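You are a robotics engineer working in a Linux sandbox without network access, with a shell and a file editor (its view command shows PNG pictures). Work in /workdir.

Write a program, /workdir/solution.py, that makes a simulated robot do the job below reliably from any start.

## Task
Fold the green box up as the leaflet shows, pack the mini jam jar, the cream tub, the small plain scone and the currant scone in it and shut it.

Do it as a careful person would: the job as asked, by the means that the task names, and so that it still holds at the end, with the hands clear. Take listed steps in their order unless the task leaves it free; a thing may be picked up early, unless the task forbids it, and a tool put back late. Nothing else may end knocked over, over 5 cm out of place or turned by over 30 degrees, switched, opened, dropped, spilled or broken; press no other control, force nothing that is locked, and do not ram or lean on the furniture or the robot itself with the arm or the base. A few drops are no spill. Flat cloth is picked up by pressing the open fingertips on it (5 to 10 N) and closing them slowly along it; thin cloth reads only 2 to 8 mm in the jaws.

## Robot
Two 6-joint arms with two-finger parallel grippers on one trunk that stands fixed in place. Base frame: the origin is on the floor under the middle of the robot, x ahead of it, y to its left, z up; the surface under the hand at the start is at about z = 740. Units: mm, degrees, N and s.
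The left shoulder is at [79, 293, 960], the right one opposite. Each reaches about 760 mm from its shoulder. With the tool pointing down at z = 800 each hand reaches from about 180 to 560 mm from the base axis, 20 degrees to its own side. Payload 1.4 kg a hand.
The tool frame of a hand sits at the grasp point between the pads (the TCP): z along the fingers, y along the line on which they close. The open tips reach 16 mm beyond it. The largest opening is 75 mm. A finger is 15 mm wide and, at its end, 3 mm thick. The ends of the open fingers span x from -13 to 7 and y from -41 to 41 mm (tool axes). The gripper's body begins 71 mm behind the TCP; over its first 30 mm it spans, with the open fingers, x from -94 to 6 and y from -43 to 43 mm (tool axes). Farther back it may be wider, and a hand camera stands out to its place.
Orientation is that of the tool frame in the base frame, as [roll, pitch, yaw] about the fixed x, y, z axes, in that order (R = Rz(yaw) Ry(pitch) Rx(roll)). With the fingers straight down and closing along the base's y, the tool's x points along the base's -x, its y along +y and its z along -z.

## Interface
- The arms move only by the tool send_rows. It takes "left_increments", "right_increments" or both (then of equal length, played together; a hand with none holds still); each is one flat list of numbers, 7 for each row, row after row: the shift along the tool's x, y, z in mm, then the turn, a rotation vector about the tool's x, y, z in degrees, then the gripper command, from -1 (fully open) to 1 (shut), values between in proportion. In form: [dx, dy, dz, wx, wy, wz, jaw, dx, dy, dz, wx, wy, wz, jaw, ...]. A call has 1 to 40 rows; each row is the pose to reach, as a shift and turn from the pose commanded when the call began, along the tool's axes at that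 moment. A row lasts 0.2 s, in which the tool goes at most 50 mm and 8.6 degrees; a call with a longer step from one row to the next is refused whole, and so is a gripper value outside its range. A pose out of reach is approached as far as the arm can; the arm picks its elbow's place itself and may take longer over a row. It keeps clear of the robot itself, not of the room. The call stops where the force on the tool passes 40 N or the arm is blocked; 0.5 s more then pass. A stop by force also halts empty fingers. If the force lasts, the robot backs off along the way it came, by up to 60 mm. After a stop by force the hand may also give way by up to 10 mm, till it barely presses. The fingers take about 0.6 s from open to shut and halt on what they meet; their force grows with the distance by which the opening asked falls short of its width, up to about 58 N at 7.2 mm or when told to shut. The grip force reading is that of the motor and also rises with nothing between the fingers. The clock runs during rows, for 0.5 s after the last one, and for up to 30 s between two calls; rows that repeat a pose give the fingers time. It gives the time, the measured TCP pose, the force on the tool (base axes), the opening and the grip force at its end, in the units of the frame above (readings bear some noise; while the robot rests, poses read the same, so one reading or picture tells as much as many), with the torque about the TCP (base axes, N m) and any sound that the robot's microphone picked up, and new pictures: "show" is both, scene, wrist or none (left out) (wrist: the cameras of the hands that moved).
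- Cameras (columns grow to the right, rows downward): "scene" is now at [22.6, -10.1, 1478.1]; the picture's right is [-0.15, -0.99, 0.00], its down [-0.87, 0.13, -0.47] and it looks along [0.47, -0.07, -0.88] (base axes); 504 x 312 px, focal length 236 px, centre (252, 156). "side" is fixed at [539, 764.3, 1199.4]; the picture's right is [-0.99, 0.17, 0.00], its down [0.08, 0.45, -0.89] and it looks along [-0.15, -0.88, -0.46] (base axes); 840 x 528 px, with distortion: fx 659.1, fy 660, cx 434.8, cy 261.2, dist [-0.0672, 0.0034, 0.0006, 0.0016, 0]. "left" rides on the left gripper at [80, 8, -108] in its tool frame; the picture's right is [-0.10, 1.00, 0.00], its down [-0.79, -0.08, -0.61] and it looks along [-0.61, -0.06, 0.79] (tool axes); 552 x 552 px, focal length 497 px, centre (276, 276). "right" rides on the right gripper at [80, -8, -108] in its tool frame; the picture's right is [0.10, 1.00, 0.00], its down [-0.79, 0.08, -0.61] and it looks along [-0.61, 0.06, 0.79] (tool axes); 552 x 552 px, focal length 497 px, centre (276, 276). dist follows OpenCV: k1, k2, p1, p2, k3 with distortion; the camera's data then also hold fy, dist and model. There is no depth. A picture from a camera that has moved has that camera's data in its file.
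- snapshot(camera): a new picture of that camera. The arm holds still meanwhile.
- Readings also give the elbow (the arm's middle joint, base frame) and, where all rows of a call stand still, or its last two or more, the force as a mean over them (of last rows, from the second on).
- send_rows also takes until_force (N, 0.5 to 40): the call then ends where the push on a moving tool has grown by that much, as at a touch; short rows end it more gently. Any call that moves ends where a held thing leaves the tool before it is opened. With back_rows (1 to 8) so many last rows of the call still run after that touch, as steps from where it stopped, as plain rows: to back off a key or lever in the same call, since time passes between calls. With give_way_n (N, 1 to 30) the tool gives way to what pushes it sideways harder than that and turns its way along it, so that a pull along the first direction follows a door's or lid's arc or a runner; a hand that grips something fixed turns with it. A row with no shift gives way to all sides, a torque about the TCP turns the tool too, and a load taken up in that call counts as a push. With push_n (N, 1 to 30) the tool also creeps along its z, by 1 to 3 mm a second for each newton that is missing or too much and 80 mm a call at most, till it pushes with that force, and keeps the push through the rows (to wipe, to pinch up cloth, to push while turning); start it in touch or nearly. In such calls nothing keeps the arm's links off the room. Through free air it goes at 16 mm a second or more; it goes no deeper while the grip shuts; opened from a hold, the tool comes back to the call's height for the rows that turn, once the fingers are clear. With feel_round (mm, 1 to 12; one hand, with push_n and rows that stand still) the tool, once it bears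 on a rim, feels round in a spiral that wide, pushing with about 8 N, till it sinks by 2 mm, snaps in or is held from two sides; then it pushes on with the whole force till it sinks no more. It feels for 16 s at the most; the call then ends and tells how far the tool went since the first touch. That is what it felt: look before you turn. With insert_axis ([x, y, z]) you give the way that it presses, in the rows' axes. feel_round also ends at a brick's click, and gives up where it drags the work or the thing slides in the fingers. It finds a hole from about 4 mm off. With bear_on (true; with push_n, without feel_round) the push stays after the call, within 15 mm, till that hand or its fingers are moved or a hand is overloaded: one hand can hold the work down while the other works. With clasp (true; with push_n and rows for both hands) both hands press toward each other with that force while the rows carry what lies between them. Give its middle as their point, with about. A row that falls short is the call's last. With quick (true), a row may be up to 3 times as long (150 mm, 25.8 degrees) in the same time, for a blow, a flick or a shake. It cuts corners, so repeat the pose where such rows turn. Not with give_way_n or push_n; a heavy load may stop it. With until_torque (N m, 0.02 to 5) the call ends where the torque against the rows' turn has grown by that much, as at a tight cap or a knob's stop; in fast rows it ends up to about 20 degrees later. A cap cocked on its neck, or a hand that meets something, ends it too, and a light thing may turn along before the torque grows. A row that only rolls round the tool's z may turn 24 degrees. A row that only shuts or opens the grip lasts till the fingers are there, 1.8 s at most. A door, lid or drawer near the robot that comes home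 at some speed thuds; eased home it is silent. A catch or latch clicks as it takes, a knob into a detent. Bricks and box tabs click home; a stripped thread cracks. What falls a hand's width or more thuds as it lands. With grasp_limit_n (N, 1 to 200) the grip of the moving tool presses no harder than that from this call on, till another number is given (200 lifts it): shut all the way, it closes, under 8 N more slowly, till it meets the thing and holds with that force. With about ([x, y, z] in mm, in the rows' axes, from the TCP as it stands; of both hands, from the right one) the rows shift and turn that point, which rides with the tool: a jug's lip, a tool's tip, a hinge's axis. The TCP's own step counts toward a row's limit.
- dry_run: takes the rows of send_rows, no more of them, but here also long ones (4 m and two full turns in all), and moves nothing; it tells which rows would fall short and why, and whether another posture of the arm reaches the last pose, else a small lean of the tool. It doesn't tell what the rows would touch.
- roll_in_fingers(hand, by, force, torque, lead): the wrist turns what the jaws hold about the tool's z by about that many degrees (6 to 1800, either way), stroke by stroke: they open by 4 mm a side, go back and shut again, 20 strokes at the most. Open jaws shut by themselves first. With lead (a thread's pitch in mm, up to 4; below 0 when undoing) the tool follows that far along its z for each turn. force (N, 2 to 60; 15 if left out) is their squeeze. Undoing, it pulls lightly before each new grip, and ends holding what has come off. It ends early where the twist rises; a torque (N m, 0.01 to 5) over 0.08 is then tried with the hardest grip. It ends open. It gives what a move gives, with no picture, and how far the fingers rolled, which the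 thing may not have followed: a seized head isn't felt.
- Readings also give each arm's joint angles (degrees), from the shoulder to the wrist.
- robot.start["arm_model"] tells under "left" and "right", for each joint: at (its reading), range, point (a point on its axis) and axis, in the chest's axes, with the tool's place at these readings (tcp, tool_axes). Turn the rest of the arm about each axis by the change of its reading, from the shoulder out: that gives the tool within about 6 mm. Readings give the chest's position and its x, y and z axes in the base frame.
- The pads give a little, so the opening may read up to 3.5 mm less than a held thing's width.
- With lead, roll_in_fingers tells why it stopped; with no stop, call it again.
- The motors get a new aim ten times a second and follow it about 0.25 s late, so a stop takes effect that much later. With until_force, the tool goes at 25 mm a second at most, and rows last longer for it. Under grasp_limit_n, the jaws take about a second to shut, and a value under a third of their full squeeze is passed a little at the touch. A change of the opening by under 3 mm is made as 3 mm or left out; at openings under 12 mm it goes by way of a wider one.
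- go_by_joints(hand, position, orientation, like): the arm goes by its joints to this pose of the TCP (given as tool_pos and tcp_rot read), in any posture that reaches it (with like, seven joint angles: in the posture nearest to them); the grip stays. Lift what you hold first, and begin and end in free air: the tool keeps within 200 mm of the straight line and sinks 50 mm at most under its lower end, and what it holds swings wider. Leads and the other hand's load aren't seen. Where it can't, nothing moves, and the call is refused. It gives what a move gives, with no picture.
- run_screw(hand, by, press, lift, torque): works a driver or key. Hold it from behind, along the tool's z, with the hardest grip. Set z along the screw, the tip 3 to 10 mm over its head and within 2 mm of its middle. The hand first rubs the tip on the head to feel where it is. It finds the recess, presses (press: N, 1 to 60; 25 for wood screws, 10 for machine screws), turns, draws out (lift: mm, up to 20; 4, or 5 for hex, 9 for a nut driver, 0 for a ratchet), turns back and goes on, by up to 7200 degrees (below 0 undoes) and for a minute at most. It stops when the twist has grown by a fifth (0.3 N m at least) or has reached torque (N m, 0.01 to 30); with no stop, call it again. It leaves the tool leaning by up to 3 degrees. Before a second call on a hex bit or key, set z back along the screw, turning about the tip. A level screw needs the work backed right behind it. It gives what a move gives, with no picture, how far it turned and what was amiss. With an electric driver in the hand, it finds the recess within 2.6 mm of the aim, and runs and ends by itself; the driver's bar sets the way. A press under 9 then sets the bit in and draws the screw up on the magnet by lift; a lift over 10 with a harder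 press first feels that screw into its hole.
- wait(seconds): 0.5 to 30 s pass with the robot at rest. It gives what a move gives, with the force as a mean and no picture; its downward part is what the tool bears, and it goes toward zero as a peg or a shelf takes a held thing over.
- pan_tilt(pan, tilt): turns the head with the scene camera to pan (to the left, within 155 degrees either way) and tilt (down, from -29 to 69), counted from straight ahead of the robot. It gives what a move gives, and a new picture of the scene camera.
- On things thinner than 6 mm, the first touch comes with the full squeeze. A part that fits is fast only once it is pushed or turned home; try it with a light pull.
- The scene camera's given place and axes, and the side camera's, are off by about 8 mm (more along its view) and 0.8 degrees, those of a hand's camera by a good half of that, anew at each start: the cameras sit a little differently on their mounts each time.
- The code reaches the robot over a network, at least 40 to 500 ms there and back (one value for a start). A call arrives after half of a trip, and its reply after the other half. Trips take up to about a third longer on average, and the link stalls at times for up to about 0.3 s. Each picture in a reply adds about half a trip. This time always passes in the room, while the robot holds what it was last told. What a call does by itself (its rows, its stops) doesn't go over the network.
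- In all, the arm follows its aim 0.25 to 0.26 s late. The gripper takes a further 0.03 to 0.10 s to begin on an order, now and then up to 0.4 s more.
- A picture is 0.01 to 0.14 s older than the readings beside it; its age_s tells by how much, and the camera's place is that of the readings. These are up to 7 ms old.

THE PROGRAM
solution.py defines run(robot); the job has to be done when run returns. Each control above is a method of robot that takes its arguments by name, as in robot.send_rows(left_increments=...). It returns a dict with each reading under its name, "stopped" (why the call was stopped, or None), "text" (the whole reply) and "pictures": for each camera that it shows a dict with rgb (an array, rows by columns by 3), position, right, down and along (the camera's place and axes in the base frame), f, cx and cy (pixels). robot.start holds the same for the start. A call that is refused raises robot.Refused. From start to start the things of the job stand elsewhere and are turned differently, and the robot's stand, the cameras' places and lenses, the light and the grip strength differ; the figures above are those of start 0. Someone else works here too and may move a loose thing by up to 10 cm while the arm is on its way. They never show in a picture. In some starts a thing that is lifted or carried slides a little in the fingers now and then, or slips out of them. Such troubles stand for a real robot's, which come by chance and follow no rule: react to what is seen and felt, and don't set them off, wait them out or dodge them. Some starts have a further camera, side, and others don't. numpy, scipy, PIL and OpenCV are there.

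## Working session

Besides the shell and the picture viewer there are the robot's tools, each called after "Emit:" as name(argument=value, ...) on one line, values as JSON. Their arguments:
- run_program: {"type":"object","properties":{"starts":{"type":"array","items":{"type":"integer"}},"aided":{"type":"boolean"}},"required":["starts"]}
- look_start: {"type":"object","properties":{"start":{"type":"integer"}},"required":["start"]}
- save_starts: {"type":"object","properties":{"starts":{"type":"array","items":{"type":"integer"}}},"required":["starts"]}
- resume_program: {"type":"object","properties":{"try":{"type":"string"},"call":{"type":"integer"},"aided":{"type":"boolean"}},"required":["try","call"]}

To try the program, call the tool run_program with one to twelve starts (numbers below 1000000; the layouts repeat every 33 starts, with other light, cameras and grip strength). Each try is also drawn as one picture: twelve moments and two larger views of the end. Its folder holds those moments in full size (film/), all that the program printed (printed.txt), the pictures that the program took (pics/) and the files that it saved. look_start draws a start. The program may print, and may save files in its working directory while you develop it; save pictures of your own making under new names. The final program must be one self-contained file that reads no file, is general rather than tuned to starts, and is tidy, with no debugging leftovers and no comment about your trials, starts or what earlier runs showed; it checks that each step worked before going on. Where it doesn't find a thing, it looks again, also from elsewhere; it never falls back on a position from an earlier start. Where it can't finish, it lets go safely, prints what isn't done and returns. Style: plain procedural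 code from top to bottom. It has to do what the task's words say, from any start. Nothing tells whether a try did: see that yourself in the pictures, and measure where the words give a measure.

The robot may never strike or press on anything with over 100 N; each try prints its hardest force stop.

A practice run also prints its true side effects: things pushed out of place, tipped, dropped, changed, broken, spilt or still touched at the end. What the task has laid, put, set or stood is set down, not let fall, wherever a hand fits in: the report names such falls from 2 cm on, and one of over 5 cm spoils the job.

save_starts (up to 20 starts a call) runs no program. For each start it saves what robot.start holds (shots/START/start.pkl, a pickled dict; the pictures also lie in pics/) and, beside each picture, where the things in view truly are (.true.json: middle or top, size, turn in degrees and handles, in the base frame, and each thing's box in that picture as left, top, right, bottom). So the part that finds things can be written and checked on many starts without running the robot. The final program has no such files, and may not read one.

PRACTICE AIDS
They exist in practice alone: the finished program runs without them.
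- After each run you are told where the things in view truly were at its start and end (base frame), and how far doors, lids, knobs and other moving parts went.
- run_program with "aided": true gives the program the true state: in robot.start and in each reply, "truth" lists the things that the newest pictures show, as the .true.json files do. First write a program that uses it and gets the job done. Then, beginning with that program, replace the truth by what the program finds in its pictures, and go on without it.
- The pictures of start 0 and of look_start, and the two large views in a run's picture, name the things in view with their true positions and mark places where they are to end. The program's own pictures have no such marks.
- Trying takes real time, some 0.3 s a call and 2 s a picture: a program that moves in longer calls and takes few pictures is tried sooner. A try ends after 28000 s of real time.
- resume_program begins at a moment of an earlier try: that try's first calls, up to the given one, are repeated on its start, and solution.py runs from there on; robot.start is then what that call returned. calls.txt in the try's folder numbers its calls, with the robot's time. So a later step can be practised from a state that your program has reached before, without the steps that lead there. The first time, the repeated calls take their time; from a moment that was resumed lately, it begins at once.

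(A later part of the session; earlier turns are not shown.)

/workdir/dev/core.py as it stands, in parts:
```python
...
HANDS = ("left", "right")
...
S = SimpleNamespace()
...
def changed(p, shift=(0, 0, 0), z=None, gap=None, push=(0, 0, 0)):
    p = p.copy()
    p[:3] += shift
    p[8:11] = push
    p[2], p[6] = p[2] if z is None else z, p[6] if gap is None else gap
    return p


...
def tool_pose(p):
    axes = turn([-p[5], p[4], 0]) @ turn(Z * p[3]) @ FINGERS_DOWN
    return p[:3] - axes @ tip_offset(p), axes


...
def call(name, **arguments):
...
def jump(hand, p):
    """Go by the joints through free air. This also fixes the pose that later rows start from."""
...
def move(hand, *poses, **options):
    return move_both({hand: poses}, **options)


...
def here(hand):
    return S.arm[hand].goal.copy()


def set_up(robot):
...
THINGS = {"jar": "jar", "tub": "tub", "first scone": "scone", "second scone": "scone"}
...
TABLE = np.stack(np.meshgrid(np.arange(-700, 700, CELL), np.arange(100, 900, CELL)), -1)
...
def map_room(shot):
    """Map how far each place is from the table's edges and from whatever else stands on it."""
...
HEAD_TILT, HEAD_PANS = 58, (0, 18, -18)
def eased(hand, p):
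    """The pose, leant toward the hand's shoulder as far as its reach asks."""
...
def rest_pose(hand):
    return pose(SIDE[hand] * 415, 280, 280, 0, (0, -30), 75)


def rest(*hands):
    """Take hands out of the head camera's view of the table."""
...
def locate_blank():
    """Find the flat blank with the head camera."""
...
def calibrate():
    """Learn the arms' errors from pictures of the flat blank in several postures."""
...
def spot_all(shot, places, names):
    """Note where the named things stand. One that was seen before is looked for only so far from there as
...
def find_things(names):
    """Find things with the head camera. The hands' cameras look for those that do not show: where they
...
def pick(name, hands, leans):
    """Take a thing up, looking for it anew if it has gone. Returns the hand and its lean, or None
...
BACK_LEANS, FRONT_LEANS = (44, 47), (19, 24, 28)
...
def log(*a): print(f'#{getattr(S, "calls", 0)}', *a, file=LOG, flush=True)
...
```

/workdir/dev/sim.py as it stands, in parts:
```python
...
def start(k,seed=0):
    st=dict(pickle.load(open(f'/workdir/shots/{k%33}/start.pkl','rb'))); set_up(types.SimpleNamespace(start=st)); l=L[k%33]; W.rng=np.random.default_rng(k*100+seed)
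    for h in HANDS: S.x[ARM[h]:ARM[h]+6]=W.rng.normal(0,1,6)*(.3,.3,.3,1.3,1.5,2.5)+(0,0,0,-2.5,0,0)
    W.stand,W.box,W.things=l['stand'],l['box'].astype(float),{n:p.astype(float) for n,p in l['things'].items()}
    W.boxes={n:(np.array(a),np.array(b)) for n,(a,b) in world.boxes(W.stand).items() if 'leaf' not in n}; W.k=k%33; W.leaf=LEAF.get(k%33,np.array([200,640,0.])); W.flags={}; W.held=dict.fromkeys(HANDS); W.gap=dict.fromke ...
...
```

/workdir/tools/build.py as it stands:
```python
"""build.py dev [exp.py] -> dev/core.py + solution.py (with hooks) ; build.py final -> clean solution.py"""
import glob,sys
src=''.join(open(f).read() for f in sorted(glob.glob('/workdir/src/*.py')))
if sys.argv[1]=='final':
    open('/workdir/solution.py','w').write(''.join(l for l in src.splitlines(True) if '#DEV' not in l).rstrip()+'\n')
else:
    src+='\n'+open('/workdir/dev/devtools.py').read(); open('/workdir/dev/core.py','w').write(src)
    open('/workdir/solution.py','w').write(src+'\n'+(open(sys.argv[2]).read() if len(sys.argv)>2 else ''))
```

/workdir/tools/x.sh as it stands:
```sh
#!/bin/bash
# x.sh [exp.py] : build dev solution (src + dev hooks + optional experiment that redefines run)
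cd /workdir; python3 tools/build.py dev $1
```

Emit:
run_program(starts=[3027,3034], aided=true)

```text
start 3027: the program ran to its end; ended at 364 s after 233 calls; force stops 0; side effects: none; picture: runs/154_start3027/film.png
truly, at the start (base frame, mm): green box middle [396.0, -3.0, 741.0], turned -83.0 degrees; mini jam jar middle [533.0, -450.0, 761.0], turned -31.0 degrees; green box inside top [400.0, -3.0, 743.0], turned -83.0 degrees; cream tub middle [476.0, -316.0, 757.0], turned -110.0 degrees; small plain scone middle [584.0, 181.0, 760.0], turned 50.0 degrees; currant scone middle [527.0, 287.0, 758.0], turned -121.0 degrees; green box left front ear middle [288.0, 112.0, 741.0], turned to -0.0 degrees (shut 90.0, open 0.0); green box right front ear middle [319.0, -141.0, 741.0], turned to -0.0 degrees (shut 90.0, open 0.0); green box left outer wall middle [380.0, 132.0, 741.0], turned to -0.0 degrees (shut 90.0, open 0.0); green box left wall top middle [375.0, 168.0, 741.0], turned to 0.0 degrees (shut 90.0, open 0.0); green box left inner wall middle [371.0, 204.0, 741.0], turned to 0.0 degrees (shut 90.0, open 0.0); green box right outer wall middle [413.0, -139.0, 741.0], turned to -0.0 degrees (shut 90.0, open 0.0); green box front wall middle [302.0, -15.0, 741.0], turned to 0.0 degrees (shut 90.0, open 0.0); green box right wall top middle [417.0, -175.0, 741.0], turned to 0.0 degrees (shut 90.0, open 0.0); green box right inner wall middle [421.0, -211.0, 741.0], turned to 0.0 degrees (shut 90.0, open 0.0); green box left back ear middle [473.0, 134.0, 741.0], turned to 0.0 degrees (shut 90.0, open 0.0)
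truly, at the end (base frame, mm): green box middle [396.0, -4.0, 741.0], turned -83.0 degrees; mini jam jar middle [533.0, -450.0, 761.0], turned -31.0 degrees; green box inside top [400.0, -3.0, 743.0], turned -83.0 degrees; cream tub middle [476.0, -316.0, 757.0], turned -110.0 degrees; small plain scone middle [573.0, 197.0, 758.0], turned 45.0 degrees; currant scone middle [512.0, 300.0, 758.0], turned -124.0 degrees; striped candy cane middle [349.0, 384.0, 786.0], turned -90.0 degrees; gingerbread fence middle [349.0, 468.0, 770.0], turned -90.0 degrees; pointed fir biscuit middle [399.0, 422.0, 791.0], turned -90.0 degrees; red door biscuit middle [349.0, 551.0, 777.0], turned -90.0 degrees; flat-topped fir biscuit middle [399.0, 518.0, 785.0], turned -90.0 degrees; gingerbread chimney middle [449.0, 387.0, 784.0], turned -90.0 degrees; gingerbread side wall middle [449.0, 501.0, 784.0], turned -90.0 degrees; gingerbread roof panel middle [499.0, 470.0, 798.0], turned -90.0 degrees; slotted biscuit stand middle [449.0, 470.0, 751.0], turned -90.0 degrees; doorway gable middle [549.0, 470.0, 815.0], turned -90.0 degrees
truly, parts that move: green box left front ear turns from 90 (shut) to 0 (open) degrees: -0 at the start, -0 to -0 on the way, -0 at the end; green box right front ear turns from 90 (shut) to 0 (open) degrees: -0 at the start, -0 to -0 on the way, -0 at the end; green box left outer wall turns from 90 (shut) to 0 (open) degrees: -0 at the start, -0 to -0 on the way, 0 at the end; green box left wall top turns from 90 (shut) to 0 (open) degrees: 0 at the start, 0 to 0 on the way, -0 at the end; green box left inner wall turns from 90 (shut) to 0 (open) degrees: 0 at the start, 0 to 0 on the way, -0 at the end; green box right outer wall turns from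 90 (shut) to 0 (open) degrees: -0 at the start, -0 to -0 on the way, -0 at the end; green box front wall turns from 90 (shut) to 0 (open) degrees: 0 at the start, 0 to 0 on the way, 0 at the end; green box right wall top turns from 90 (shut) to 0 (open) degrees: 0 at the start, 0 to 0 on the way, 0 at the end
f (50, 47, 44) ('left', 24) 50.0/0.0 47.2/0.9* 42.7/2.6 | 42.7/2.8 42.7/3.0 42.7/2.4 42.7/2.7
f (48, 45) ('left', 24) 47.9/0.3* 44.1/1.9* | 44.1/1.9 44.1/2.2 44.1/1.7 44.1/1.7
f (44,) ('left', 24) 44.3/1.8 | 44.3/1.8 44.3/1.1 44.3/1.7 44.3/2.1
f (50, 44) ('left', 24) 50.2/0.1 42.1/2.5* | 43.7/1.7 43.7/1.2 43.7/1.9 43.7/1.3
f (49, 46, 43) ('left', 24) 48.8/0.1 45.7/1.0* 42.3/2.9* | 42.3/2.7 42.3/2.6 42.3/2.7 42.3/1.9
f (43,) ('left', 24) 44.3/1.3* | 44.1/0.1 44.1/0.0 42.1/0.2 42.1/0.5
f (47, 44) ('left', 24) 48.1/0.4 43.4/2.4* | 43.4/2.2 43.4/1.5 43.4/2.6 43.4/2.3
s (50, 47, 44) ('left', 24) 50.2/0.1 48.2/0.0 43.7/0.5* | 43.7/0.6 43.7/0.2 43.7/1.0 43.7/0.8
s (48, 45) ('left', 24) 47.7/0.0 44.6/0.0 | 44.6/0.3 44.6/1.0 44.6/0.2 44.6/0.5
s (44,) ('left', 24) 43.9/0.7* | 43.9/0.6 43.9/1.0 43.9/0.8 43.9/0.4
s (50, 44) ('left', 24) 49.9/0.1 43.9/0.8* | 43.9/1.4 43.9/0.2 43.9/0.3 43.9/0.6
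s (49, 46, 43) ('left', 24) 48.8/0.1 45.7/0.4 43.0/1.0* | 43.0/1.0 43.0/0.7 43.0/1.4 43.0/0.4
s (43,) ('left', 24) 43.4/0.1* | 42.8/0.0 42.8/0.0 43.0/0.1 43.0/0.7
s (47, 44) ('left', 24) 46.8/0.1 43.9/0.9 | 43.9/1.0 43.9/1.8 43.9/1.2 43.9/1.0

start 3034: the program ran to its end; ended at 352 s after 218 calls; force stops 0; side effects: tea fruit broken; picture: runs/154_start3034/film.png
truly, at the start (base frame, mm): green box middle [346.0, 54.0, 741.0], turned -60.0 degrees; mini jam jar middle [538.0, -256.0, 761.0], turned -79.0 degrees; green box inside top [350.0, 56.0, 743.0], turned -60.0 degrees; cream tub middle [445.0, -400.0, 757.0], turned 22.0 degrees; small plain scone middle [571.0, 214.0, 761.0], turned 112.0 degrees; currant scone middle [382.0, 332.0, 758.0], turned 131.0 degrees; green box left back ear middle [364.0, 211.0, 741.0], turned to 0.0 degrees (shut 90.0, open 0.0); green box left outer wall middle [279.0, 173.0, 741.0], turned to 0.0 degrees (shut 90.0, open 0.0); green box left wall top middle [261.0, 204.0, 741.0], turned to 0.0 degrees (shut 90.0, open 0.0); green box left inner wall middle [243.0, 235.0, 741.0], turned to 0.0 degrees (shut 90.0, open 0.0); green box left lid wing middle [452.0, 249.0, 741.0], turned to 0.0 degrees (shut 90.0, open 0.0); green box back wall middle [428.0, 101.0, 742.0], turned to 0.0 degrees (shut 90.0, open 0.0); green box right front ear middle [328.0, -103.0, 741.0], turned to -0.0 degrees (shut 90.0, open 0.0); green box left front ear middle [202.0, 119.0, 741.0], turned to -0.0 degrees (shut 90.0, open 0.0); green box lid middle [509.0, 147.0, 741.0], turned to -0.0 degrees (shut 90.0, open 0.0); green box right wall top middle [432.0, -96.0, 741.0], turned to -0.0 degrees (shut 90.0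, open 0.0)
truly, at the end (base frame, mm): green box middle [346.0, 54.0, 742.0], turned -60.0 degrees; mini jam jar middle [538.0, -256.0, 761.0], turned -79.0 degrees; green box inside top [350.0, 56.0, 743.0], turned -60.0 degrees; cream tub middle [445.0, -400.0, 757.0], turned 22.0 degrees; small plain scone middle [564.0, 226.0, 761.0], turned 116.0 degrees; currant scone middle [405.0, 341.0, 758.0], turned 131.0 degrees; striped candy cane middle [349.0, 434.0, 786.0], turned -90.0 degrees; pointed fir biscuit middle [399.0, 472.0, 791.0], turned -90.0 degrees; gingerbread fence middle [349.0, 518.0, 770.0], turned -90.0 degrees; gingerbread chimney middle [449.0, 437.0, 784.0], turned -90.0 degrees; flat-topped fir biscuit middle [399.0, 568.0, 785.0], turned -90.0 degrees; red door biscuit middle [349.0, 601.0, 777.0], turned -90.0 degrees; gingerbread side wall middle [449.0, 551.0, 784.0], turned -90.0 degrees; gingerbread roof panel middle [499.0, 520.0, 798.0], turned -90.0 degrees; green box left inner wall middle [243.0, 235.0, 742.0], turned to -0.0 degrees (shut 90.0, open 0.0); slotted biscuit stand middle [449.0, 520.0, 751.0], turned -90.0 degrees
truly, parts that move: green box left back ear turns from 90 (shut) to 0 (open) degrees: 0 at the start, 0 to 0 on the way, 0 at the end; green box left outer wall turns from 90 (shut) to 0 (open) degrees: 0 at the start, 0 to 0 on the way, 0 at the end; green box left wall top turns from 90 (shut) to 0 (open) degrees: 0 at the start, 0 to 0 on the way, 0 at the end; green box left inner wall turns from 90 (shut) to 0 (open) degrees: 0 at the start, 0 to 0 on the way, -0 at the end; green box left lid wing turns from 90 (shut) to 0 (open) degrees: 0 at the start, 0 to 0 on the way, 0 at the end; green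 box back wall turns from 90 (shut) to 0 (open) degrees: 0 at the start, 0 to 0 on the way, -0 at the end; green box right front ear turns from 90 (shut) to 0 (open) degrees: -0 at the start, -0 to -0 on the way, -0 at the end; green box left front ear turns from 90 (shut) to 0 (open) degrees: -0 at the start, -0 to -0 on the way, -0 at the end
f (50, 47, 44) ('left', 24) 50.2/0.1 47.1/0.5 43.3/1.5* | 43.3/1.5 43.3/1.6 43.3/1.6 43.3/1.9
f (48, 45) ('left', 24) 48.3/0.1 44.5/1.4* | 44.5/0.5 44.5/1.3 44.5/1.5 44.5/1.3
f (44,) ('left', 24) 43.3/2.1* | 43.3/2.1 43.3/2.5 43.3/2.2 43.3/1.6
f (50, 44) ('left', 24) 50.5/0.0 42.9/1.6* | 43.3/1.8 43.3/1.7 43.3/2.2 43.3/1.4
f (49, 46, 43) ('left', 24) 49.0/0.3 44.1/1.3* 42.6/4.4* | 43.3/0.1 43.3/0.0 43.3/0.1 43.3/0.0
f (43,) ('left', 24) 41.0/1.3* | 44.1/0.1 44.1/0.1 38.8/6.1 42.9/0.7
f (47, 44) ('left', 24) 47.1/0.1 44.1/0.2 | 44.1/0.2 44.1/0.0 44.1/0.1 44.1/0.0
s (50, 47, 44) ('left', 24) 50.2/0.0 47.9/0.0 43.3/2.3* | 43.3/1.3 43.3/2.2 43.3/1.9 43.3/2.0
s (48, 45) ('left', 24) 48.3/0.1 43.7/1.4* | 43.7/1.6 43.7/0.6 43.7/0.9 43.7/1.6
s (44,) ('left', 24) 44.1/1.7* | 44.1/0.9 44.1/1.6 44.1/0.9 44.1/2.0
s (50, 44) ('left', 24) 49.8/0.1 44.1/1.4* | 44.1/1.5 44.1/1.5 44.1/1.1 44.1/1.7
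s (49, 46, 43) ('left', 24) 49.0/0.2 46.0/0.8 42.6/1.4* | 42.6/2.5 42.6/2.4 42.6/2.5 42.6/2.9
s (43,) ('left', 24) 42.9/2.4* | 42.9/2.1 42.9/1.8 42.9/1.9 42.9/1.9
s (47, 44) ('left', 24) 46.7/0.4 43.3/2.1* | 43.3/1.5 43.3/1.7 43.3/2.1 43.3/1.8
```

```bash
cd /workdir && cat > exp/e32.py <<'E'
SETS = [(43, 2), (41.5, 1.5), (44, 1.5), (41.5, 3)]
CUR = []
def grip(hand, name, p):
    rng = np.random.default_rng(int(S.reply['clock'] * 10))
    ask, limit = CUR
    move(hand, p, step=12)
    rows, q = [], p
    for k in range(42):
        move(hand, *[changed(q, gap=ask)] * 6, again=False, grasp_limit_n=limit)
        a = (S.reply[hand + '_finger_gap'], S.reply[hand + '_grasp_force'], bool(S.reply['stopped']))
        move(hand, changed(q, 22 * Z, gap=ask), step=12, again=False)
        rows.append((*a, S.reply[hand + '_finger_gap'], S.reply[hand + '_grasp_force'], bool(S.reply['stopped'])))
        log('CYC', name[0], ask, limit, *rows[-1])
        move(hand, changed(q, 1 * Z, gap=ask), step=8, again=False)
        wide = 62 + rng.uniform(0, 4)
        nxt = changed(p, tool_pose(p)[1][:, 1] * rng.uniform(-2.5, 2.5), gap=wide)
        nxt[3] += rng.uniform(-10, 10)
        move(hand, changed(q, 1 * Z, gap=wide), changed(q, 1 * Z, gap=wide), nxt, step=8, grasp_limit_n=200)
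        q = nxt
    r = np.array(rows, float)
    c = r[:, 3] + r[:, 4] / 0.85
    print(name[0], (ask, limit), 'width by 6s', np.round(np.median(c.reshape(-1, 6), 1), 1), 'gap', np.percentile(r[:, 3], (0, 25, 50, 75, 100)).round(1),
          'maxF', r[:, 4].max(), 'F<0.4:', int((r[:, 4] < 0.4).sum()), 'F<1:', int((r[:, 4] < 1).sum()), 'stops', int(r[:, 2].sum()), int(r[:, 5].sum()))
    move(hand, eased(hand, changed(here(hand), z=66, gap=75)), step=20)
    return True
def run(robot):
    set_up(robot)
    key = int(abs(robot.start['left_tool_pos'][0]) * 10)
    for hand in HANDS: jump(hand, rest_pose(hand))
    call("pan_tilt", pan=0, tilt=HEAD_TILT)
    calibrate()
    shot = locate_blank()
    spot_all(shot, TABLE, THINGS)
    map_room(shot)
    find_things(THINGS)
    for i, name in enumerate(("first scone", "second scone")):
        CUR[:] = SETS[(key + i) % 4]
        pick(name, HANDS, FRONT_LEANS) or pick(name, HANDS, (47,))
        rest()
E
tools/x.sh exp/e32.py
```

```text
(no output)
```

Emit:
run_program(starts=[3027,3034,2243,2249,3024,3028,3029,3031], aided=true)

```text
start 3027: the program ran to its end; ended at 666 s after 387 calls; force stops 0; side effects: none; picture: runs/155_start3027/film.png
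truly, at the start (base frame, mm): green box middle [396.0, -3.0, 741.0], turned -83.0 degrees; mini jam jar middle [533.0, -450.0, 761.0], turned -31.0 degrees; green box inside top [400.0, -3.0, 743.0], turned -83.0 degrees; cream tub middle [476.0, -316.0, 757.0], turned -110.0 degrees; small plain scone middle [584.0, 181.0, 760.0], turned 50.0 degrees; currant scone middle [527.0, 287.0, 758.0], turned -121.0 degrees; green box left front ear middle [288.0, 112.0, 741.0], turned to -0.0 degrees (shut 90.0, open 0.0); green box right front ear middle [319.0, -141.0, 741.0], turned to -0.0 degrees (shut 90.0, open 0.0); green box left outer wall middle [380.0, 132.0, 741.0], turned to -0.0 degrees (shut 90.0, open 0.0); green box left wall top middle [375.0, 168.0, 741.0], turned to 0.0 degrees (shut 90.0, open 0.0); green box left inner wall middle [371.0, 204.0, 741.0], turned to 0.0 degrees (shut 90.0, open 0.0); green box right outer wall middle [413.0, -139.0, 741.0], turned to -0.0 degrees (shut 90.0, open 0.0); green box front wall middle [302.0, -15.0, 741.0], turned to 0.0 degrees (shut 90.0, open 0.0); green box right wall top middle [417.0, -175.0, 741.0], turned to 0.0 degrees (shut 90.0, open 0.0); green box right inner wall middle [421.0, -211.0, 741.0], turned to 0.0 degrees (shut 90.0, open 0.0); green box left back ear middle [473.0, 134.0, 741.0], turned to 0.0 degrees (shut 90.0, open 0.0)
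truly, at the end (base frame, mm): green box middle [396.0, -4.0, 741.0], turned -83.0 degrees; mini jam jar middle [533.0, -450.0, 761.0], turned -31.0 degrees; green box inside top [400.0, -3.0, 743.0], turned -83.0 degrees; cream tub middle [476.0, -316.0, 757.0], turned -110.0 degrees; small plain scone middle [557.0, 189.0, 759.0], turned 47.0 degrees; currant scone middle [503.0, 290.0, 758.0], turned -121.0 degrees; striped candy cane middle [349.0, 384.0, 786.0], turned -90.0 degrees; gingerbread fence middle [349.0, 468.0, 770.0], turned -90.0 degrees; pointed fir biscuit middle [399.0, 422.0, 791.0], turned -90.0 degrees; red door biscuit middle [349.0, 551.0, 777.0], turned -90.0 degrees; flat-topped fir biscuit middle [399.0, 518.0, 785.0], turned -90.0 degrees; gingerbread chimney middle [449.0, 387.0, 784.0], turned -90.0 degrees; gingerbread side wall middle [449.0, 501.0, 784.0], turned -90.0 degrees; gingerbread roof panel middle [499.0, 470.0, 798.0], turned -90.0 degrees; slotted biscuit stand middle [449.0, 470.0, 751.0], turned -90.0 degrees; doorway gable middle [549.0, 470.0, 815.0], turned -90.0 degrees
truly, parts that move: green box left front ear turns from 90 (shut) to 0 (open) degrees: -0 at the start, -0 to -0 on the way, -0 at the end; green box right front ear turns from 90 (shut) to 0 (open) degrees: -0 at the start, -0 to -0 on the way, -0 at the end; green box left outer wall turns from 90 (shut) to 0 (open) degrees: -0 at the start, -0 to -0 on the way, -0 at the end; green box left wall top turns from 90 (shut) to 0 (open) degrees: 0 at the start, 0 to 0 on the way, 0 at the end; green box left inner wall turns from 90 (shut) to 0 (open) degrees: 0 at the start, 0 to 0 on the way, 0 at the end; green box right outer wall turns from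 90 (shut) to 0 (open) degrees: -0 at the start, -0 to -0 on the way, -0 at the end; green box front wall turns from 90 (shut) to 0 (open) degrees: 0 at the start, 0 to 0 on the way, 0 at the end; green box right wall top turns from 90 (shut) to 0 (open) degrees: 0 at the start, 0 to 0 on the way, 0 at the end
f (41.5, 1.5) width by 6s [45.8 44.9 40.3 40.8 40.8 41.4 41.4] gap [39.6 40.7 41.  41.8 44.8] maxF 4.2 F<0.4: 31 F<1: 31 stops 4 0
s (44, 1.5) width by 6s [45.3 44.2 44.4 43.5 43.5 43.5 43.4] gap [42.3 43.4 43.4 44.3 45. ] maxF 2.7 F<0.4: 32 F<1: 36 stops 7 0

start 3034: the program ran to its end; ended at 688 s after 383 calls; force stops 0; side effects: tea plain broken; tea fruit broken; picture: runs/155_start3034/film.png
truly, at the start (base frame, mm): green box middle [346.0, 54.0, 741.0], turned -60.0 degrees; mini jam jar middle [538.0, -256.0, 761.0], turned -79.0 degrees; green box inside top [350.0, 56.0, 743.0], turned -60.0 degrees; cream tub middle [445.0, -400.0, 757.0], turned 22.0 degrees; small plain scone middle [571.0, 214.0, 761.0], turned 112.0 degrees; currant scone middle [382.0, 332.0, 758.0], turned 131.0 degrees; green box left back ear middle [364.0, 211.0, 741.0], turned to 0.0 degrees (shut 90.0, open 0.0); green box left outer wall middle [279.0, 173.0, 741.0], turned to 0.0 degrees (shut 90.0, open 0.0); green box left wall top middle [261.0, 204.0, 741.0], turned to 0.0 degrees (shut 90.0, open 0.0); green box left inner wall middle [243.0, 235.0, 741.0], turned to 0.0 degrees (shut 90.0, open 0.0); green box left lid wing middle [452.0, 249.0, 741.0], turned to 0.0 degrees (shut 90.0, open 0.0); green box back wall middle [428.0, 101.0, 742.0], turned to 0.0 degrees (shut 90.0, open 0.0); green box right front ear middle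 [328.0, -103.0, 741.0], turned to -0.0 degrees (shut 90.0, open 0.0); green box left front ear middle [202.0, 119.0, 741.0], turned to -0.0 degrees (shut 90.0, open 0.0); green box lid middle [509.0, 147.0, 741.0], turned to -0.0 degrees (shut 90.0, open 0.0); green box right wall top middle [432.0, -96.0, 741.0], turned to -0.0 degrees (shut 90.0, open 0.0)
truly, at the end (base frame, mm): green box middle [346.0, 54.0, 741.0], turned -60.0 degrees; mini jam jar middle [538.0, -256.0, 761.0], turned -79.0 degrees; green box inside top [350.0, 56.0, 743.0], turned -60.0 degrees; cream tub middle [445.0, -400.0, 757.0], turned 22.0 degrees; small plain scone middle [544.0, 220.0, 761.0], turned 112.0 degrees; currant scone middle [414.0, 336.0, 758.0], turned 137.0 degrees; striped candy cane middle [349.0, 434.0, 786.0], turned -90.0 degrees; pointed fir biscuit middle [399.0, 472.0, 791.0], turned -90.0 degrees; gingerbread fence middle [349.0, 518.0, 770.0], turned -90.0 degrees; gingerbread chimney middle [449.0, 437.0, 784.0], turned -90.0 degrees; flat-topped fir biscuit middle [399.0, 568.0, 785.0], turned -90.0 degrees; red door biscuit middle [349.0, 601.0, 777.0], turned -90.0 degrees; gingerbread side wall middle [449.0, 551.0, 784.0], turned -90.0 degrees; gingerbread roof panel middle [499.0, 520.0, 798.0], turned -90.0 degrees; green box left inner wall middle [243.0, 235.0, 742.0], turned to -0.0 degrees (shut 90.0, open 0.0); slotted biscuit stand middle [449.0, 520.0, 751.0], turned -90.0 degrees
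truly, parts that move: green box left back ear turns from 90 (shut) to 0 (open) degrees: 0 at the start, 0 to 0 on the way, 0 at the end; green box left outer wall turns from 90 (shut) to 0 (open) degrees: 0 at the start, 0 to 0 on the way, 0 at the end; green box left wall top turns from 90 (shut) to 0 (open) degrees: 0 at the start, 0 to 0 on the way, -0 at the end; green box left inner wall turns from 90 (shut) to 0 (open) degrees: 0 at the start, 0 to 0 on the way, -0 at the end; green box left lid wing turns from 90 (shut) to 0 (open) degrees: 0 at the start, 0 to 0 on the way, 0 at the end; green box back wall turns from 90 (shut) to 0 (open) degrees: 0 at the start, 0 to 0 on the way, -0 at the end; green box right front ear turns from 90 (shut) to 0 (open) degrees: -0 at the start, -0 to -0 on the way, -0 at the end; green box left front ear turns from 90 (shut) to 0 (open) degrees: -0 at the start, -0 to -0 on the way, -0 at the end
f (43, 2) width by 6s [43.2 43.4 42.6 42.3 41.9 42.  42.8] gap [41.  41.4 42.2 43.3 43.7] maxF 2.8 F<0.4: 36 F<1: 38 stops 5 0
s (41.5, 1.5) width by 6s [45.1 45.9 45.7 43.7 40.6 41.1 41.1] gap [39.9 41.  42.2 43.3 45.2] maxF 3.8 F<0.4: 20 F<1: 23 stops 4 1

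start 2243: the program ran to its end; ended at 766 s after 384 calls; force stops 0; side effects: tea plain broken; tea fruit broken; picture: runs/155_start2243/film.png
truly, at the start (base frame, mm): green box middle [301.0, -2.0, 741.0], turned -52.0 degrees; mini jam jar middle [311.0, -241.0, 761.0], turned 64.0 degrees; green box inside top [304.0, 0.0, 743.0], turned -52.0 degrees; cream tub middle [502.0, -240.0, 757.0], turned 9.0 degrees; small plain scone middle [474.0, 366.0, 758.0], turned -26.0 degrees; currant scone middle [373.0, 301.0, 758.0], turned -18.0 degrees; green box right front ear middle [307.0, -160.0, 741.0], turned to -0.0 degrees (shut 90.0, open 0.0); green box right outer wall middle [385.0, -109.0, 741.0], turned to 0.0 degrees (shut 90.0, open 0.0); green box right wall top middle [408.0, -138.0, 741.0], turned to 0.0 degrees (shut 90.0, open 0.0); green box front wall middle [227.0, -61.0, 741.0], turned to 0.0 degrees (shut 90.0, open 0.0); green box right inner wall middle [430.0, -166.0, 741.0], turned to 0.0 degrees (shut 90.0, open 0.0); green box left back ear middle [294.0, 155.0, 741.0], turned to 0.0 degrees (shut 90.0, open 0.0); green box right back ear middle [453.0, -44.0, 741.0], turned to 0.0 degrees (shut 90.0, open 0.0); green box left outer wall middle [216.0, 105.0, 741.0], turned to 0.0 degrees (shut 90.0, open 0.0); green box left lid wing middle [376.0, 206.0, 741.0], turned to 0.0 degrees (shut 90.0, open 0.0); green box back wall middle [375.0, 56.0, 741.0], turned to -0.0 degrees (shut 90.0, open 0.0)
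truly, at the end (base frame, mm): green box middle [301.0, -2.0, 741.0], turned -52.0 degrees; mini jam jar middle [311.0, -241.0, 761.0], turned 64.0 degrees; green box inside top [304.0, 0.0, 743.0], turned -52.0 degrees; cream tub middle [502.0, -240.0, 757.0], turned 9.0 degrees; small plain scone middle [444.0, 362.0, 758.0], turned -49.0 degrees; currant scone middle [351.0, 298.0, 758.0], turned -17.0 degrees; striped candy cane middle [299.0, 484.0, 786.0], turned -90.0 degrees; pointed fir biscuit middle [349.0, 522.0, 791.0], turned -90.0 degrees; gingerbread chimney middle [399.0, 487.0, 784.0], turned -90.0 degrees; gingerbread fence middle [299.0, 568.0, 770.0], turned -90.0 degrees; flat-topped fir biscuit middle [349.0, 618.0, 785.0], turned -90.0 degrees; gingerbread roof panel middle [449.0, 570.0, 798.0], turned -90.0 degrees; gingerbread side wall middle [399.0, 601.0, 784.0], turned -90.0 degrees; slotted biscuit stand middle [399.0, 570.0, 751.0], turned -90.0 degrees; red door biscuit middle [299.0, 651.0, 777.0], turned -90.0 degrees; doorway gable middle [499.0, 570.0, 815.0], turned -90.0 degrees
truly, parts that move: green box right front ear turns from 90 (shut) to 0 (open) degrees: -0 at the start, -0 to -0 on the way, -0 at the end; green box right outer wall turns from 90 (shut) to 0 (open) degrees: 0 at the start, 0 to 0 on the way, 0 at the end; green box right wall top turns from 90 (shut) to 0 (open) degrees: 0 at the start, 0 to 0 on the way, 0 at the end; green box front wall turns from 90 (shut) to 0 (open) degrees: 0 at the start, 0 to 0 on the way, 0 at the end; green box right inner wall turns from 90 (shut) to 0 (open) degrees: 0 at the start, 0 to 0 on the way, 0 at the end; green box left back ear turns from 90 (shut) to 0 (open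) degrees: 0 at the start, 0 to 0 on the way, 0 at the end; green box right back ear turns from 90 (shut) to 0 (open) degrees: 0 at the start, 0 to 0 on the way, 0 at the end; green box left outer wall turns from 90 (shut) to 0 (open) degrees: 0 at the start, 0 to 0 on the way, 0 at the end
f (41.5, 3) width by 6s [45.4 45.6 44.9 42.1 41.5 41.6 41.3] gap [39.6 40.8 41.4 42.  43.4] maxF 5.0 F<0.4: 19 F<1: 23 stops 11 0
s (43, 2) width by 6s [44.6 42.8 43.2 43.8 43.3 42.8 43. ] gap [40.9 42.6 42.8 43.5 44. ] maxF 3.3 F<0.4: 36 F<1: 38 stops 6 0

start 2249: the program ran to its end; ended at 683 s after 387 calls; force stops 0; side effects: none; picture: runs/155_start2249/film.png
truly, at the start (base frame, mm): green box middle [424.0, -45.0, 741.0], turned -93.0 degrees; mini jam jar middle [596.0, -234.0, 761.0], turned 9.0 degrees; green box inside top [428.0, -45.0, 743.0], turned -93.0 degrees; cream tub middle [608.0, -349.0, 757.0], turned -147.0 degrees; small plain scone middle [475.0, 287.0, 758.0], turned -122.0 degrees; currant scone middle [633.0, 294.0, 758.0], turned 71.0 degrees; green box left front ear middle [338.0, 87.0, 741.0], turned to -0.0 degrees (shut 90.0, open 0.0); green box left outer wall middle [432.0, 91.0, 741.0], turned to 0.0 degrees (shut 90.0, open 0.0); green box left wall top middle [434.0, 127.0, 741.0], turned to 0.0 degrees (shut 90.0, open 0.0); green box left inner wall middle [436.0, 163.0, 741.0], turned to 0.0 degrees (shut 90.0, open 0.0); green box front wall middle [330.0, -40.0, 741.0], turned to 0.0 degrees (shut 90.0, open 0.0); green box left back ear middle [525.0, 77.0, 741.0], turned to 0.0 degrees (shut 90.0, open 0.0); striped candy cane middle [399.0, 384.0, 786.0], turned -90.0 degrees; green box back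 wall middle [519.0, -51.0, 741.0], turned to -0.0 degrees (shut 90.0, open 0.0); green box right inner wall middle [413.0, -254.0, 741.0], turned to 0.0 degrees (shut 90.0, open 0.0); green box right front ear middle [324.0, -167.0, 741.0], turned to -0.0 degrees (shut 90.0, open 0.0)
truly, at the end (base frame, mm): green box middle [424.0, -45.0, 741.0], turned -93.0 degrees; mini jam jar middle [596.0, -234.0, 761.0], turned 9.0 degrees; green box inside top [428.0, -45.0, 743.0], turned -93.0 degrees; cream tub middle [608.0, -349.0, 757.0], turned -147.0 degrees; small plain scone middle [445.0, 300.0, 758.0], turned -122.0 degrees; currant scone middle [662.0, 296.0, 758.0], turned 67.0 degrees; striped candy cane middle [399.0, 384.0, 786.0], turned -90.0 degrees; gingerbread fence middle [399.0, 468.0, 770.0], turned -90.0 degrees; pointed fir biscuit middle [449.0, 422.0, 791.0], turned -90.0 degrees; red door biscuit middle [399.0, 551.0, 777.0], turned -90.0 degrees; flat-topped fir biscuit middle [449.0, 518.0, 785.0], turned -90.0 degrees; gingerbread chimney middle [499.0, 387.0, 784.0], turned -90.0 degrees; gingerbread side wall middle [499.0, 501.0, 784.0], turned -90.0 degrees; green box right inner wall middle [413.0, -254.0, 741.0], turned to 0.0 degrees (shut 90.0, open 0.0); slotted biscuit stand middle [499.0, 470.0, 751.0], turned -90.0 degrees; gingerbread roof panel middle [549.0, 470.0, 798.0], turned -90.0 degrees
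truly, parts that move: green box left front ear turns from 90 (shut) to 0 (open) degrees: -0 at the start, -0 to -0 on the way, -0 at the end; green box left outer wall turns from 90 (shut) to 0 (open) degrees: 0 at the start, 0 to 0 on the way, 0 at the end; green box left wall top turns from 90 (shut) to 0 (open) degrees: 0 at the start, 0 to 0 on the way, 0 at the end; green box left inner wall turns from 90 (shut) to 0 (open) degrees: 0 at the start, 0 to 0 on the way, 0 at the end; green box front wall turns from 90 (shut) to 0 (open) degrees: 0 at the start, 0 to 0 on the way, 0 at the end; green box left back ear turns from 90 (shut) to 0 (open) degrees: 0 at the start, 0 to 0 on the way, 0 at the end; green box back wall turns from 90 (shut) to 0 (open) degrees: -0 at the start, -0 to -0 on the way, -0 at the end; green box right inner wall turns from 90 (shut) to 0 (open) degrees: 0 at the start, 0 to 0 on the way, 0 at the end
f (41.5, 1.5) width by 6s [45.6 44.4 40.9 40.4 40.4 40.4 41.2] gap [39.3 40.3 41.2 41.9 44.2] maxF 4.5 F<0.4: 30 F<1: 31 stops 3 0
s (44, 1.5) width by 6s [46.  45.8 44.9 44.5 43.8 43.5 44. ] gap [41.9 43.3 43.9 44.2 44.9] maxF 3.1 F<0.4: 20 F<1: 26 stops 17 2

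start 3024: the program ran to its end; ended at 672 s after 385 calls; force stops 0; side effects: tea fruit broken; picture: runs/155_start3024/film.png
truly, at the start (base frame, mm): green box middle [354.0, -98.0, 741.0], turned -66.0 degrees; mini jam jar middle [296.0, -387.0, 761.0], turned 178.0 degrees; green box inside top [358.0, -96.0, 743.0], turned -66.0 degrees; cream tub middle [484.0, -531.0, 757.0], turned -179.0 degrees; small plain scone middle [545.0, 112.0, 758.0], turned -65.0 degrees; currant scone middle [364.0, 230.0, 758.0], turned 9.0 degrees; green box left outer wall middle [298.0, 27.0, 741.0], turned to 0.0 degrees (shut 90.0, open 0.0); green box left wall top middle [284.0, 60.0, 741.0], turned to 0.0 degrees (shut 90.0, open 0.0); green box right front ear middle [321.0, -252.0, 741.0], turned to -0.0 degrees (shut 90.0, open 0.0); green box left front ear middle [217.0, -19.0, 741.0], turned to -0.0 degrees (shut 90.0, open 0.0); green box left inner wall middle [269.0, 93.0, 741.0], turned to 0.0 degrees (shut 90.0, open 0.0); green box left back ear middle [387.0, 57.0, 741.0], turned to 0.0 degrees (shut 90.0, open 0.0); green box right wall top middle [425.0, -256.0, 741.0], turned to 0.0 degrees (shut 90.0, open 0.0); green box right outer wall middle [410.0, -222.0, 741.0], turned to 0.0 degrees (shut 90.0, open 0.0); green box right inner wall middle [439.0, -288.0, 741.0], turned to 0.0 degrees (shut 90.0, open 0.0); green box front wall middle [268.0, -136.0, 741.0], turned to 0.0 degrees (shut 90.0, open 0.0)
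truly, at the end (base frame, mm): green box middle [350.0, -104.0, 741.0], turned -66.0 degrees; mini jam jar middle [296.0, -387.0, 761.0], turned 178.0 degrees; green box inside top [354.0, -102.0, 743.0], turned -66.0 degrees; cream tub middle [484.0, -531.0, 757.0], turned -179.0 degrees; small plain scone middle [521.0, 124.0, 758.0], turned -58.0 degrees; currant scone middle [362.0, 227.0, 758.0], turned 12.0 degrees; striped candy cane middle [299.0, 334.0, 786.0], turned -90.0 degrees; gingerbread fence middle [299.0, 418.0, 770.0], turned -90.0 degrees; pointed fir biscuit middle [349.0, 372.0, 791.0], turned -90.0 degrees; flat-topped fir biscuit middle [349.0, 468.0, 785.0], turned -90.0 degrees; red door biscuit middle [299.0, 501.0, 777.0], turned -90.0 degrees; gingerbread side wall middle [399.0, 451.0, 784.0], turned -90.0 degrees; gingerbread chimney middle [399.0, 337.0, 784.0], turned -90.0 degrees; gingerbread roof panel middle [449.0, 420.0, 798.0], turned -90.0 degrees; slotted biscuit stand middle [399.0, 420.0, 751.0], turned -90.0 degrees; doorway gable middle [499.0, 420.0, 815.0], turned -90.0 degrees
truly, parts that move: green box left outer wall turns from 90 (shut) to 0 (open) degrees: 0 at the start, 0 to 0 on the way, 0 at the end; green box left wall top turns from 90 (shut) to 0 (open) degrees: 0 at the start, 0 to 0 on the way, -0 at the end; green box right front ear turns from 90 (shut) to 0 (open) degrees: -0 at the start, -0 to -0 on the way, -0 at the end; green box left front ear turns from 90 (shut) to 0 (open) degrees: -0 at the start, -0 to -0 on the way, -0 at the end; green box left inner wall turns from 90 (shut) to 0 (open) degrees: 0 at the start, 0 to 0 on the way, -0 at the end; green box left back ear turns from 90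 (shut) to 0 (open) degrees: 0 at the start, 0 to 0 on the way, 0 at the end; green box right wall top turns from 90 (shut) to 0 (open) degrees: 0 at the start, 0 to 0 on the way, 0 at the end; green box right outer wall turns from 90 (shut) to 0 (open) degrees: 0 at the start, 0 to 0 on the way, 0 at the end
f (41.5, 1.5) width by 6s [45.5 45.7 45.3 41.9 41.8 41.6 42. ] gap [39.8 41.  41.7 43.  45.6] maxF 3.9 F<0.4: 7 F<1: 18 stops 13 0
s (44, 1.5) width by 6s [44.8 43.5 43.9 44.3 44.  44.5 43.6] gap [42.2 43.3 44.  44.4 44.5] maxF 1.5 F<0.4: 34 F<1: 40 stops 4 0

start 3028: the program ran to its end; ended at 713 s after 384 calls; force stops 0; side effects: tea fruit broken; picture: runs/155_start3028/film.png
truly, at the start (base frame, mm): green box middle [390.0, 30.0, 741.0], turned -89.0 degrees; mini jam jar middle [422.0, -294.0, 761.0], turned -10.0 degrees; green box inside top [394.0, 30.0, 743.0], turned -89.0 degrees; cream tub middle [518.0, -263.0, 757.0], turned -53.0 degrees; small plain scone middle [592.0, 225.0, 758.0], turned 76.0 degrees; currant scone middle [330.0, 327.0, 758.0], turned 57.0 degrees; green box left front ear middle [295.0, 156.0, 741.0], turned to -0.0 degrees (shut 90.0, open 0.0); green box front wall middle [295.0, 29.0, 741.0], turned to 0.0 degrees (shut 90.0, open 0.0); green box left outer wall middle [388.0, 167.0, 741.0], turned to 0.0 degrees (shut 90.0, open 0.0); green box left wall top middle [388.0, 203.0, 741.0], turned to 0.0 degrees (shut 90.0, open 0.0); green box left inner wall middle [387.0, 239.0, 741.0], turned to 0.0 degrees (shut 90.0, open 0.0); green box right front ear middle [298.0, -98.0, 741.0], turned to -0.0 degrees (shut 90.0, open 0.0); green box left back ear middle [481.0, 159.0, 741.0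], turned to 0.0 degrees (shut 90.0, open 0.0); green box back wall middle [484.0, 31.0, 741.0], turned to -0.0 degrees (shut 90.0, open 0.0); green box right outer wall middle [391.0, -106.0, 741.0], turned to 0.0 degrees (shut 90.0, open 0.0); green box right inner wall middle [392.0, -179.0, 741.0], turned to 0.0 degrees (shut 90.0, open 0.0)
truly, at the end (base frame, mm): green box middle [390.0, 30.0, 741.0], turned -89.0 degrees; mini jam jar middle [422.0, -294.0, 761.0], turned -10.0 degrees; green box inside top [394.0, 30.0, 743.0], turned -89.0 degrees; cream tub middle [518.0, -263.0, 757.0], turned -53.0 degrees; small plain scone middle [559.0, 230.0, 758.0], turned 72.0 degrees; currant scone middle [302.0, 325.0, 758.0], turned 58.0 degrees; striped candy cane middle [349.0, 434.0, 786.0], turned -90.0 degrees; pointed fir biscuit middle [399.0, 472.0, 791.0], turned -90.0 degrees; gingerbread fence middle [349.0, 518.0, 770.0], turned -90.0 degrees; gingerbread chimney middle [449.0, 437.0, 784.0], turned -90.0 degrees; flat-topped fir biscuit middle [399.0, 568.0, 785.0], turned -90.0 degrees; red door biscuit middle [349.0, 601.0, 777.0], turned -90.0 degrees; gingerbread side wall middle [449.0, 551.0, 784.0], turned -90.0 degrees; gingerbread roof panel middle [499.0, 520.0, 798.0], turned -90.0 degrees; slotted biscuit stand middle [449.0, 520.0, 751.0], turned -90.0 degrees; green box left inner wall middle [387.0, 239.0, 741.0], turned to 0.0 degrees (shut 90.0, open 0.0)
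truly, parts that move: green box left front ear turns from 90 (shut) to 0 (open) degrees: -0 at the start, -0 to -0 on the way, -0 at the end; green box front wall turns from 90 (shut) to 0 (open) degrees: 0 at the start, 0 to 0 on the way, 0 at the end; green box left outer wall turns from 90 (shut) to 0 (open) degrees: 0 at the start, 0 to 0 on the way, 0 at the end; green box left wall top turns from 90 (shut) to 0 (open) degrees: 0 at the start, 0 to 0 on the way, 0 at the end; green box left inner wall turns from 90 (shut) to 0 (open) degrees: 0 at the start, 0 to 0 on the way, 0 at the end; green box right front ear turns from 90 (shut) to 0 (open) degrees: -0 at the start, -0 to -0 on the way, -0 at the end; green box left back ear turns from 90 (shut) to 0 (open) degrees: 0 at the start, 0 to 0 on the way, 0 at the end; green box back wall turns from 90 (shut) to 0 (open) degrees: -0 at the start, -0 to -0 on the way, -0 at the end
f (43, 2) width by 6s [46.3 43.3 42.9 42.  42.  42.9 43. ] gap [41.4 42.  42.4 43.3 44.5] maxF 3.8 F<0.4: 32 F<1: 34 stops 3 0
s (41.5, 1.5) width by 6s [46.3 45.7 42.9 40.2 41.7 41.7 40.3] gap [39.3 40.3 41.8 42.5 45.8] maxF 3.4 F<0.4: 27 F<1: 29 stops 4 0

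start 3029: the program ran to its end; ended at 663 s after 388 calls; force stops 0; side effects: tea plain broken; picture: runs/155_start3029/film.png
truly, at the start (base frame, mm): green box middle [457.0, 42.0, 741.0], turned -96.0 degrees; mini jam jar middle [290.0, -259.0, 761.0], turned 164.0 degrees; green box inside top [461.0, 42.0, 743.0], turned -96.0 degrees; cream tub middle [424.0, -299.0, 757.0], turned -113.0 degrees; small plain scone middle [603.0, 259.0, 758.0], turned 43.0 degrees; currant scone middle [299.0, 279.0, 758.0], turned -99.0 degrees; green box right front ear middle [351.0, -75.0, 741.0], turned to -0.0 degrees (shut 90.0, open 0.0); green box left front ear middle [377.0, 179.0, 741.0], turned to -0.0 degrees (shut 90.0, open 0.0); green box front wall middle [363.0, 52.0, 741.0], turned to 0.0 degrees (shut 90.0, open 0.0); green box right wall top middle [439.0, -129.0, 741.0], turned to 0.0 degrees (shut 90.0, open 0.0); green box right inner wall middle [435.0, -165.0, 741.0], turned to 0.0 degrees (shut 90.0, open 0.0); green box right outer wall middle [443.0, -93.0, 741.0], turned to 0.0 degrees (shut 90.0, open 0.0); green box left outer wall middle [471.0, 178.0, 741.0], turned to 0.0 degrees (shut 90.0, open 0.0); green box left wall top middle [475.0, 214.0, 741.0], turned to 0.0 degrees (shut 90.0, open 0.0); green box left inner wall middle [479.0, 250.0, 741.0], turned to 0.0 degrees (shut 90.0, open 0.0); green box right back ear middle [536.0, -94.0, 741.0], turned to 0.0 degrees (shut 90.0, open 0.0)
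truly, at the end (base frame, mm): green box middle [457.0, 42.0, 741.0], turned -96.0 degrees; mini jam jar middle [290.0, -259.0, 761.0], turned 164.0 degrees; green box inside top [461.0, 42.0, 743.0], turned -96.0 degrees; cream tub middle [424.0, -299.0, 757.0], turned -113.0 degrees; small plain scone middle [588.0, 261.0, 758.0], turned 45.0 degrees; currant scone middle [281.0, 302.0, 758.0], turned -96.0 degrees; striped candy cane middle [349.0, 434.0, 786.0], turned -90.0 degrees; pointed fir biscuit middle [399.0, 472.0, 791.0], turned -90.0 degrees; gingerbread fence middle [349.0, 518.0, 770.0], turned -90.0 degrees; gingerbread chimney middle [449.0, 437.0, 784.0], turned -90.0 degrees; flat-topped fir biscuit middle [399.0, 568.0, 785.0], turned -90.0 degrees; red door biscuit middle [349.0, 601.0, 777.0], turned -90.0 degrees; gingerbread side wall middle [449.0, 551.0, 784.0], turned -90.0 degrees; gingerbread roof panel middle [499.0, 520.0, 798.0], turned -90.0 degrees; slotted biscuit stand middle [449.0, 520.0, 751.0], turned -90.0 degrees; doorway gable middle [549.0, 520.0, 815.0], turned -90.0 degrees
truly, parts that move: green box right front ear turns from 90 (shut) to 0 (open) degrees: -0 at the start, -0 to -0 on the way, -0 at the end; green box left front ear turns from 90 (shut) to 0 (open) degrees: -0 at the start, -0 to -0 on the way, -0 at the end; green box front wall turns from 90 (shut) to 0 (open) degrees: 0 at the start, 0 to 0 on the way, 0 at the end; green box right wall top turns from 90 (shut) to 0 (open) degrees: 0 at the start, 0 to 0 on the way, 0 at the end; green box right inner wall turns from 90 (shut) to 0 (open) degrees: 0 at the start, 0 to 0 on the way, 0 at the end; green box right outer wall turns from 90 (shut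) to 0 (open) degrees: 0 at the start, 0 to 0 on the way, 0 at the end; green box left outer wall turns from 90 (shut) to 0 (open) degrees: 0 at the start, 0 to 0 on the way, 0 at the end; green box left wall top turns from 90 (shut) to 0 (open) degrees: 0 at the start, 0 to 0 on the way, 0 at the end
f (44, 1.5) width by 6s [45.8 44.5 43.2 43.4 43.  43.5 43.9] gap [41.9 43.2 43.2 43.9 44.9] maxF 2.6 F<0.4: 33 F<1: 36 stops 7 0
s (41.5, 3) width by 6s [45.7 45.5 46.  45.3 46.2 45.6 45.3] gap [40.9 42.2 42.6 43.1 44.2] maxF 3.6 F<0.4: 1 F<1: 1 stops 8 0

start 3031: the program ran to its end; ended at 826 s after 388 calls; force stops 0; side effects: none; picture: runs/155_start3031/film.png
truly, at the start (base frame, mm): green box middle [444.0, 16.0, 741.0], turned -100.0 degrees; mini jam jar middle [551.0, -327.0, 761.0], turned -97.0 degrees; green box inside top [448.0, 15.0, 743.0], turned -100.0 degrees; cream tub middle [473.0, -338.0, 757.0], turned 38.0 degrees; small plain scone middle [501.0, 325.0, 758.0], turned -63.0 degrees; currant scone middle [647.0, 267.0, 758.0], turned 115.0 degrees; striped candy cane middle [349.0, 434.0, 786.0], turned -90.0 degrees; gingerbread fence middle [349.0, 518.0, 770.0], turned -90.0 degrees; pointed fir biscuit middle [399.0, 472.0, 791.0], turned -90.0 degrees; red door biscuit middle [349.0, 601.0, 777.0], turned -90.0 degrees; flat-topped fir biscuit middle [399.0, 568.0, 785.0], turned -90.0 degrees; gingerbread chimney middle [449.0, 437.0, 784.0], turned -90.0 degrees; gingerbread side wall middle [449.0, 551.0, 784.0], turned -90.0 degrees; gingerbread roof panel middle [499.0, 520.0, 798.0], turned -90.0 degrees; slotted biscuit stand middle [449.0, 520.0, 751.0], turned -90.0 degrees; doorway gable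 middle [549.0, 520.0, 815.0], turned -90.0 degrees
truly, at the end (base frame, mm): green box middle [444.0, 16.0, 741.0], turned -100.0 degrees; mini jam jar middle [551.0, -327.0, 761.0], turned -97.0 degrees; green box inside top [448.0, 15.0, 743.0], turned -100.0 degrees; cream tub middle [473.0, -338.0, 757.0], turned 38.0 degrees; small plain scone middle [467.0, 322.0, 758.0], turned -66.0 degrees; currant scone middle [618.0, 268.0, 758.0], turned 118.0 degrees; striped candy cane middle [349.0, 434.0, 786.0], turned -90.0 degrees; pointed fir biscuit middle [399.0, 472.0, 791.0], turned -90.0 degrees; gingerbread fence middle [349.0, 518.0, 770.0], turned -90.0 degrees; gingerbread chimney middle [449.0, 437.0, 784.0], turned -90.0 degrees; flat-topped fir biscuit middle [399.0, 568.0, 785.0], turned -90.0 degrees; red door biscuit middle [349.0, 601.0, 777.0], turned -90.0 degrees; gingerbread side wall middle [449.0, 551.0, 784.0], turned -90.0 degrees; gingerbread roof panel middle [499.0, 520.0, 798.0], turned -90.0 degrees; slotted biscuit stand middle [449.0, 520.0, 751.0], turned -90.0 degrees; doorway gable middle [549.0, 520.0, 815.0], turned -90.0 degrees
truly, parts that move: green box front wall turns from 90 (shut) to 0 (open) degrees: 0 at the start, 0 to 0 on the way, 0 at the end; green box right front ear turns from 90 (shut) to 0 (open) degrees: -0 at the start, -0 to -0 on the way, -0 at the end; green box right outer wall turns from 90 (shut) to 0 (open) degrees: 0 at the start, 0 to 0 on the way, 0 at the end; green box back wall turns from 90 (shut) to 0 (open) degrees: -0 at the start, -0 to -0 on the way, -0 at the end; green box left front ear turns from 90 (shut) to 0 (open) degrees: -0 at the start, -0 to -0 on the way, -0 at the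 end; green box left outer wall turns from 90 (shut) to 0 (open) degrees: 0 at the start, 0 to 0 on the way, 0 at the end; green box right wall top turns from 90 (shut) to 0 (open) degrees: 0 at the start, 0 to 0 on the way, 0 at the end; green box right back ear turns from 90 (shut) to 0 (open) degrees: 0 at the start, 0 to 0 on the way, 0 at the end
f (41.5, 1.5) width by 6s [46.3 45.9 43.3 41.5 40.8 40.4 40.4] gap [39.1 40.3 41.4 42.8 46. ] maxF 3.7 F<0.4: 26 F<1: 28 stops 4 0
s (44, 1.5) width by 6s [46.  45.5 46.3 43.9 44.1 42.6 44.5] gap [41.8 42.9 43.7 44.5 45.2] maxF 2.7 F<0.4: 22 F<1: 24 stops 16 1
```

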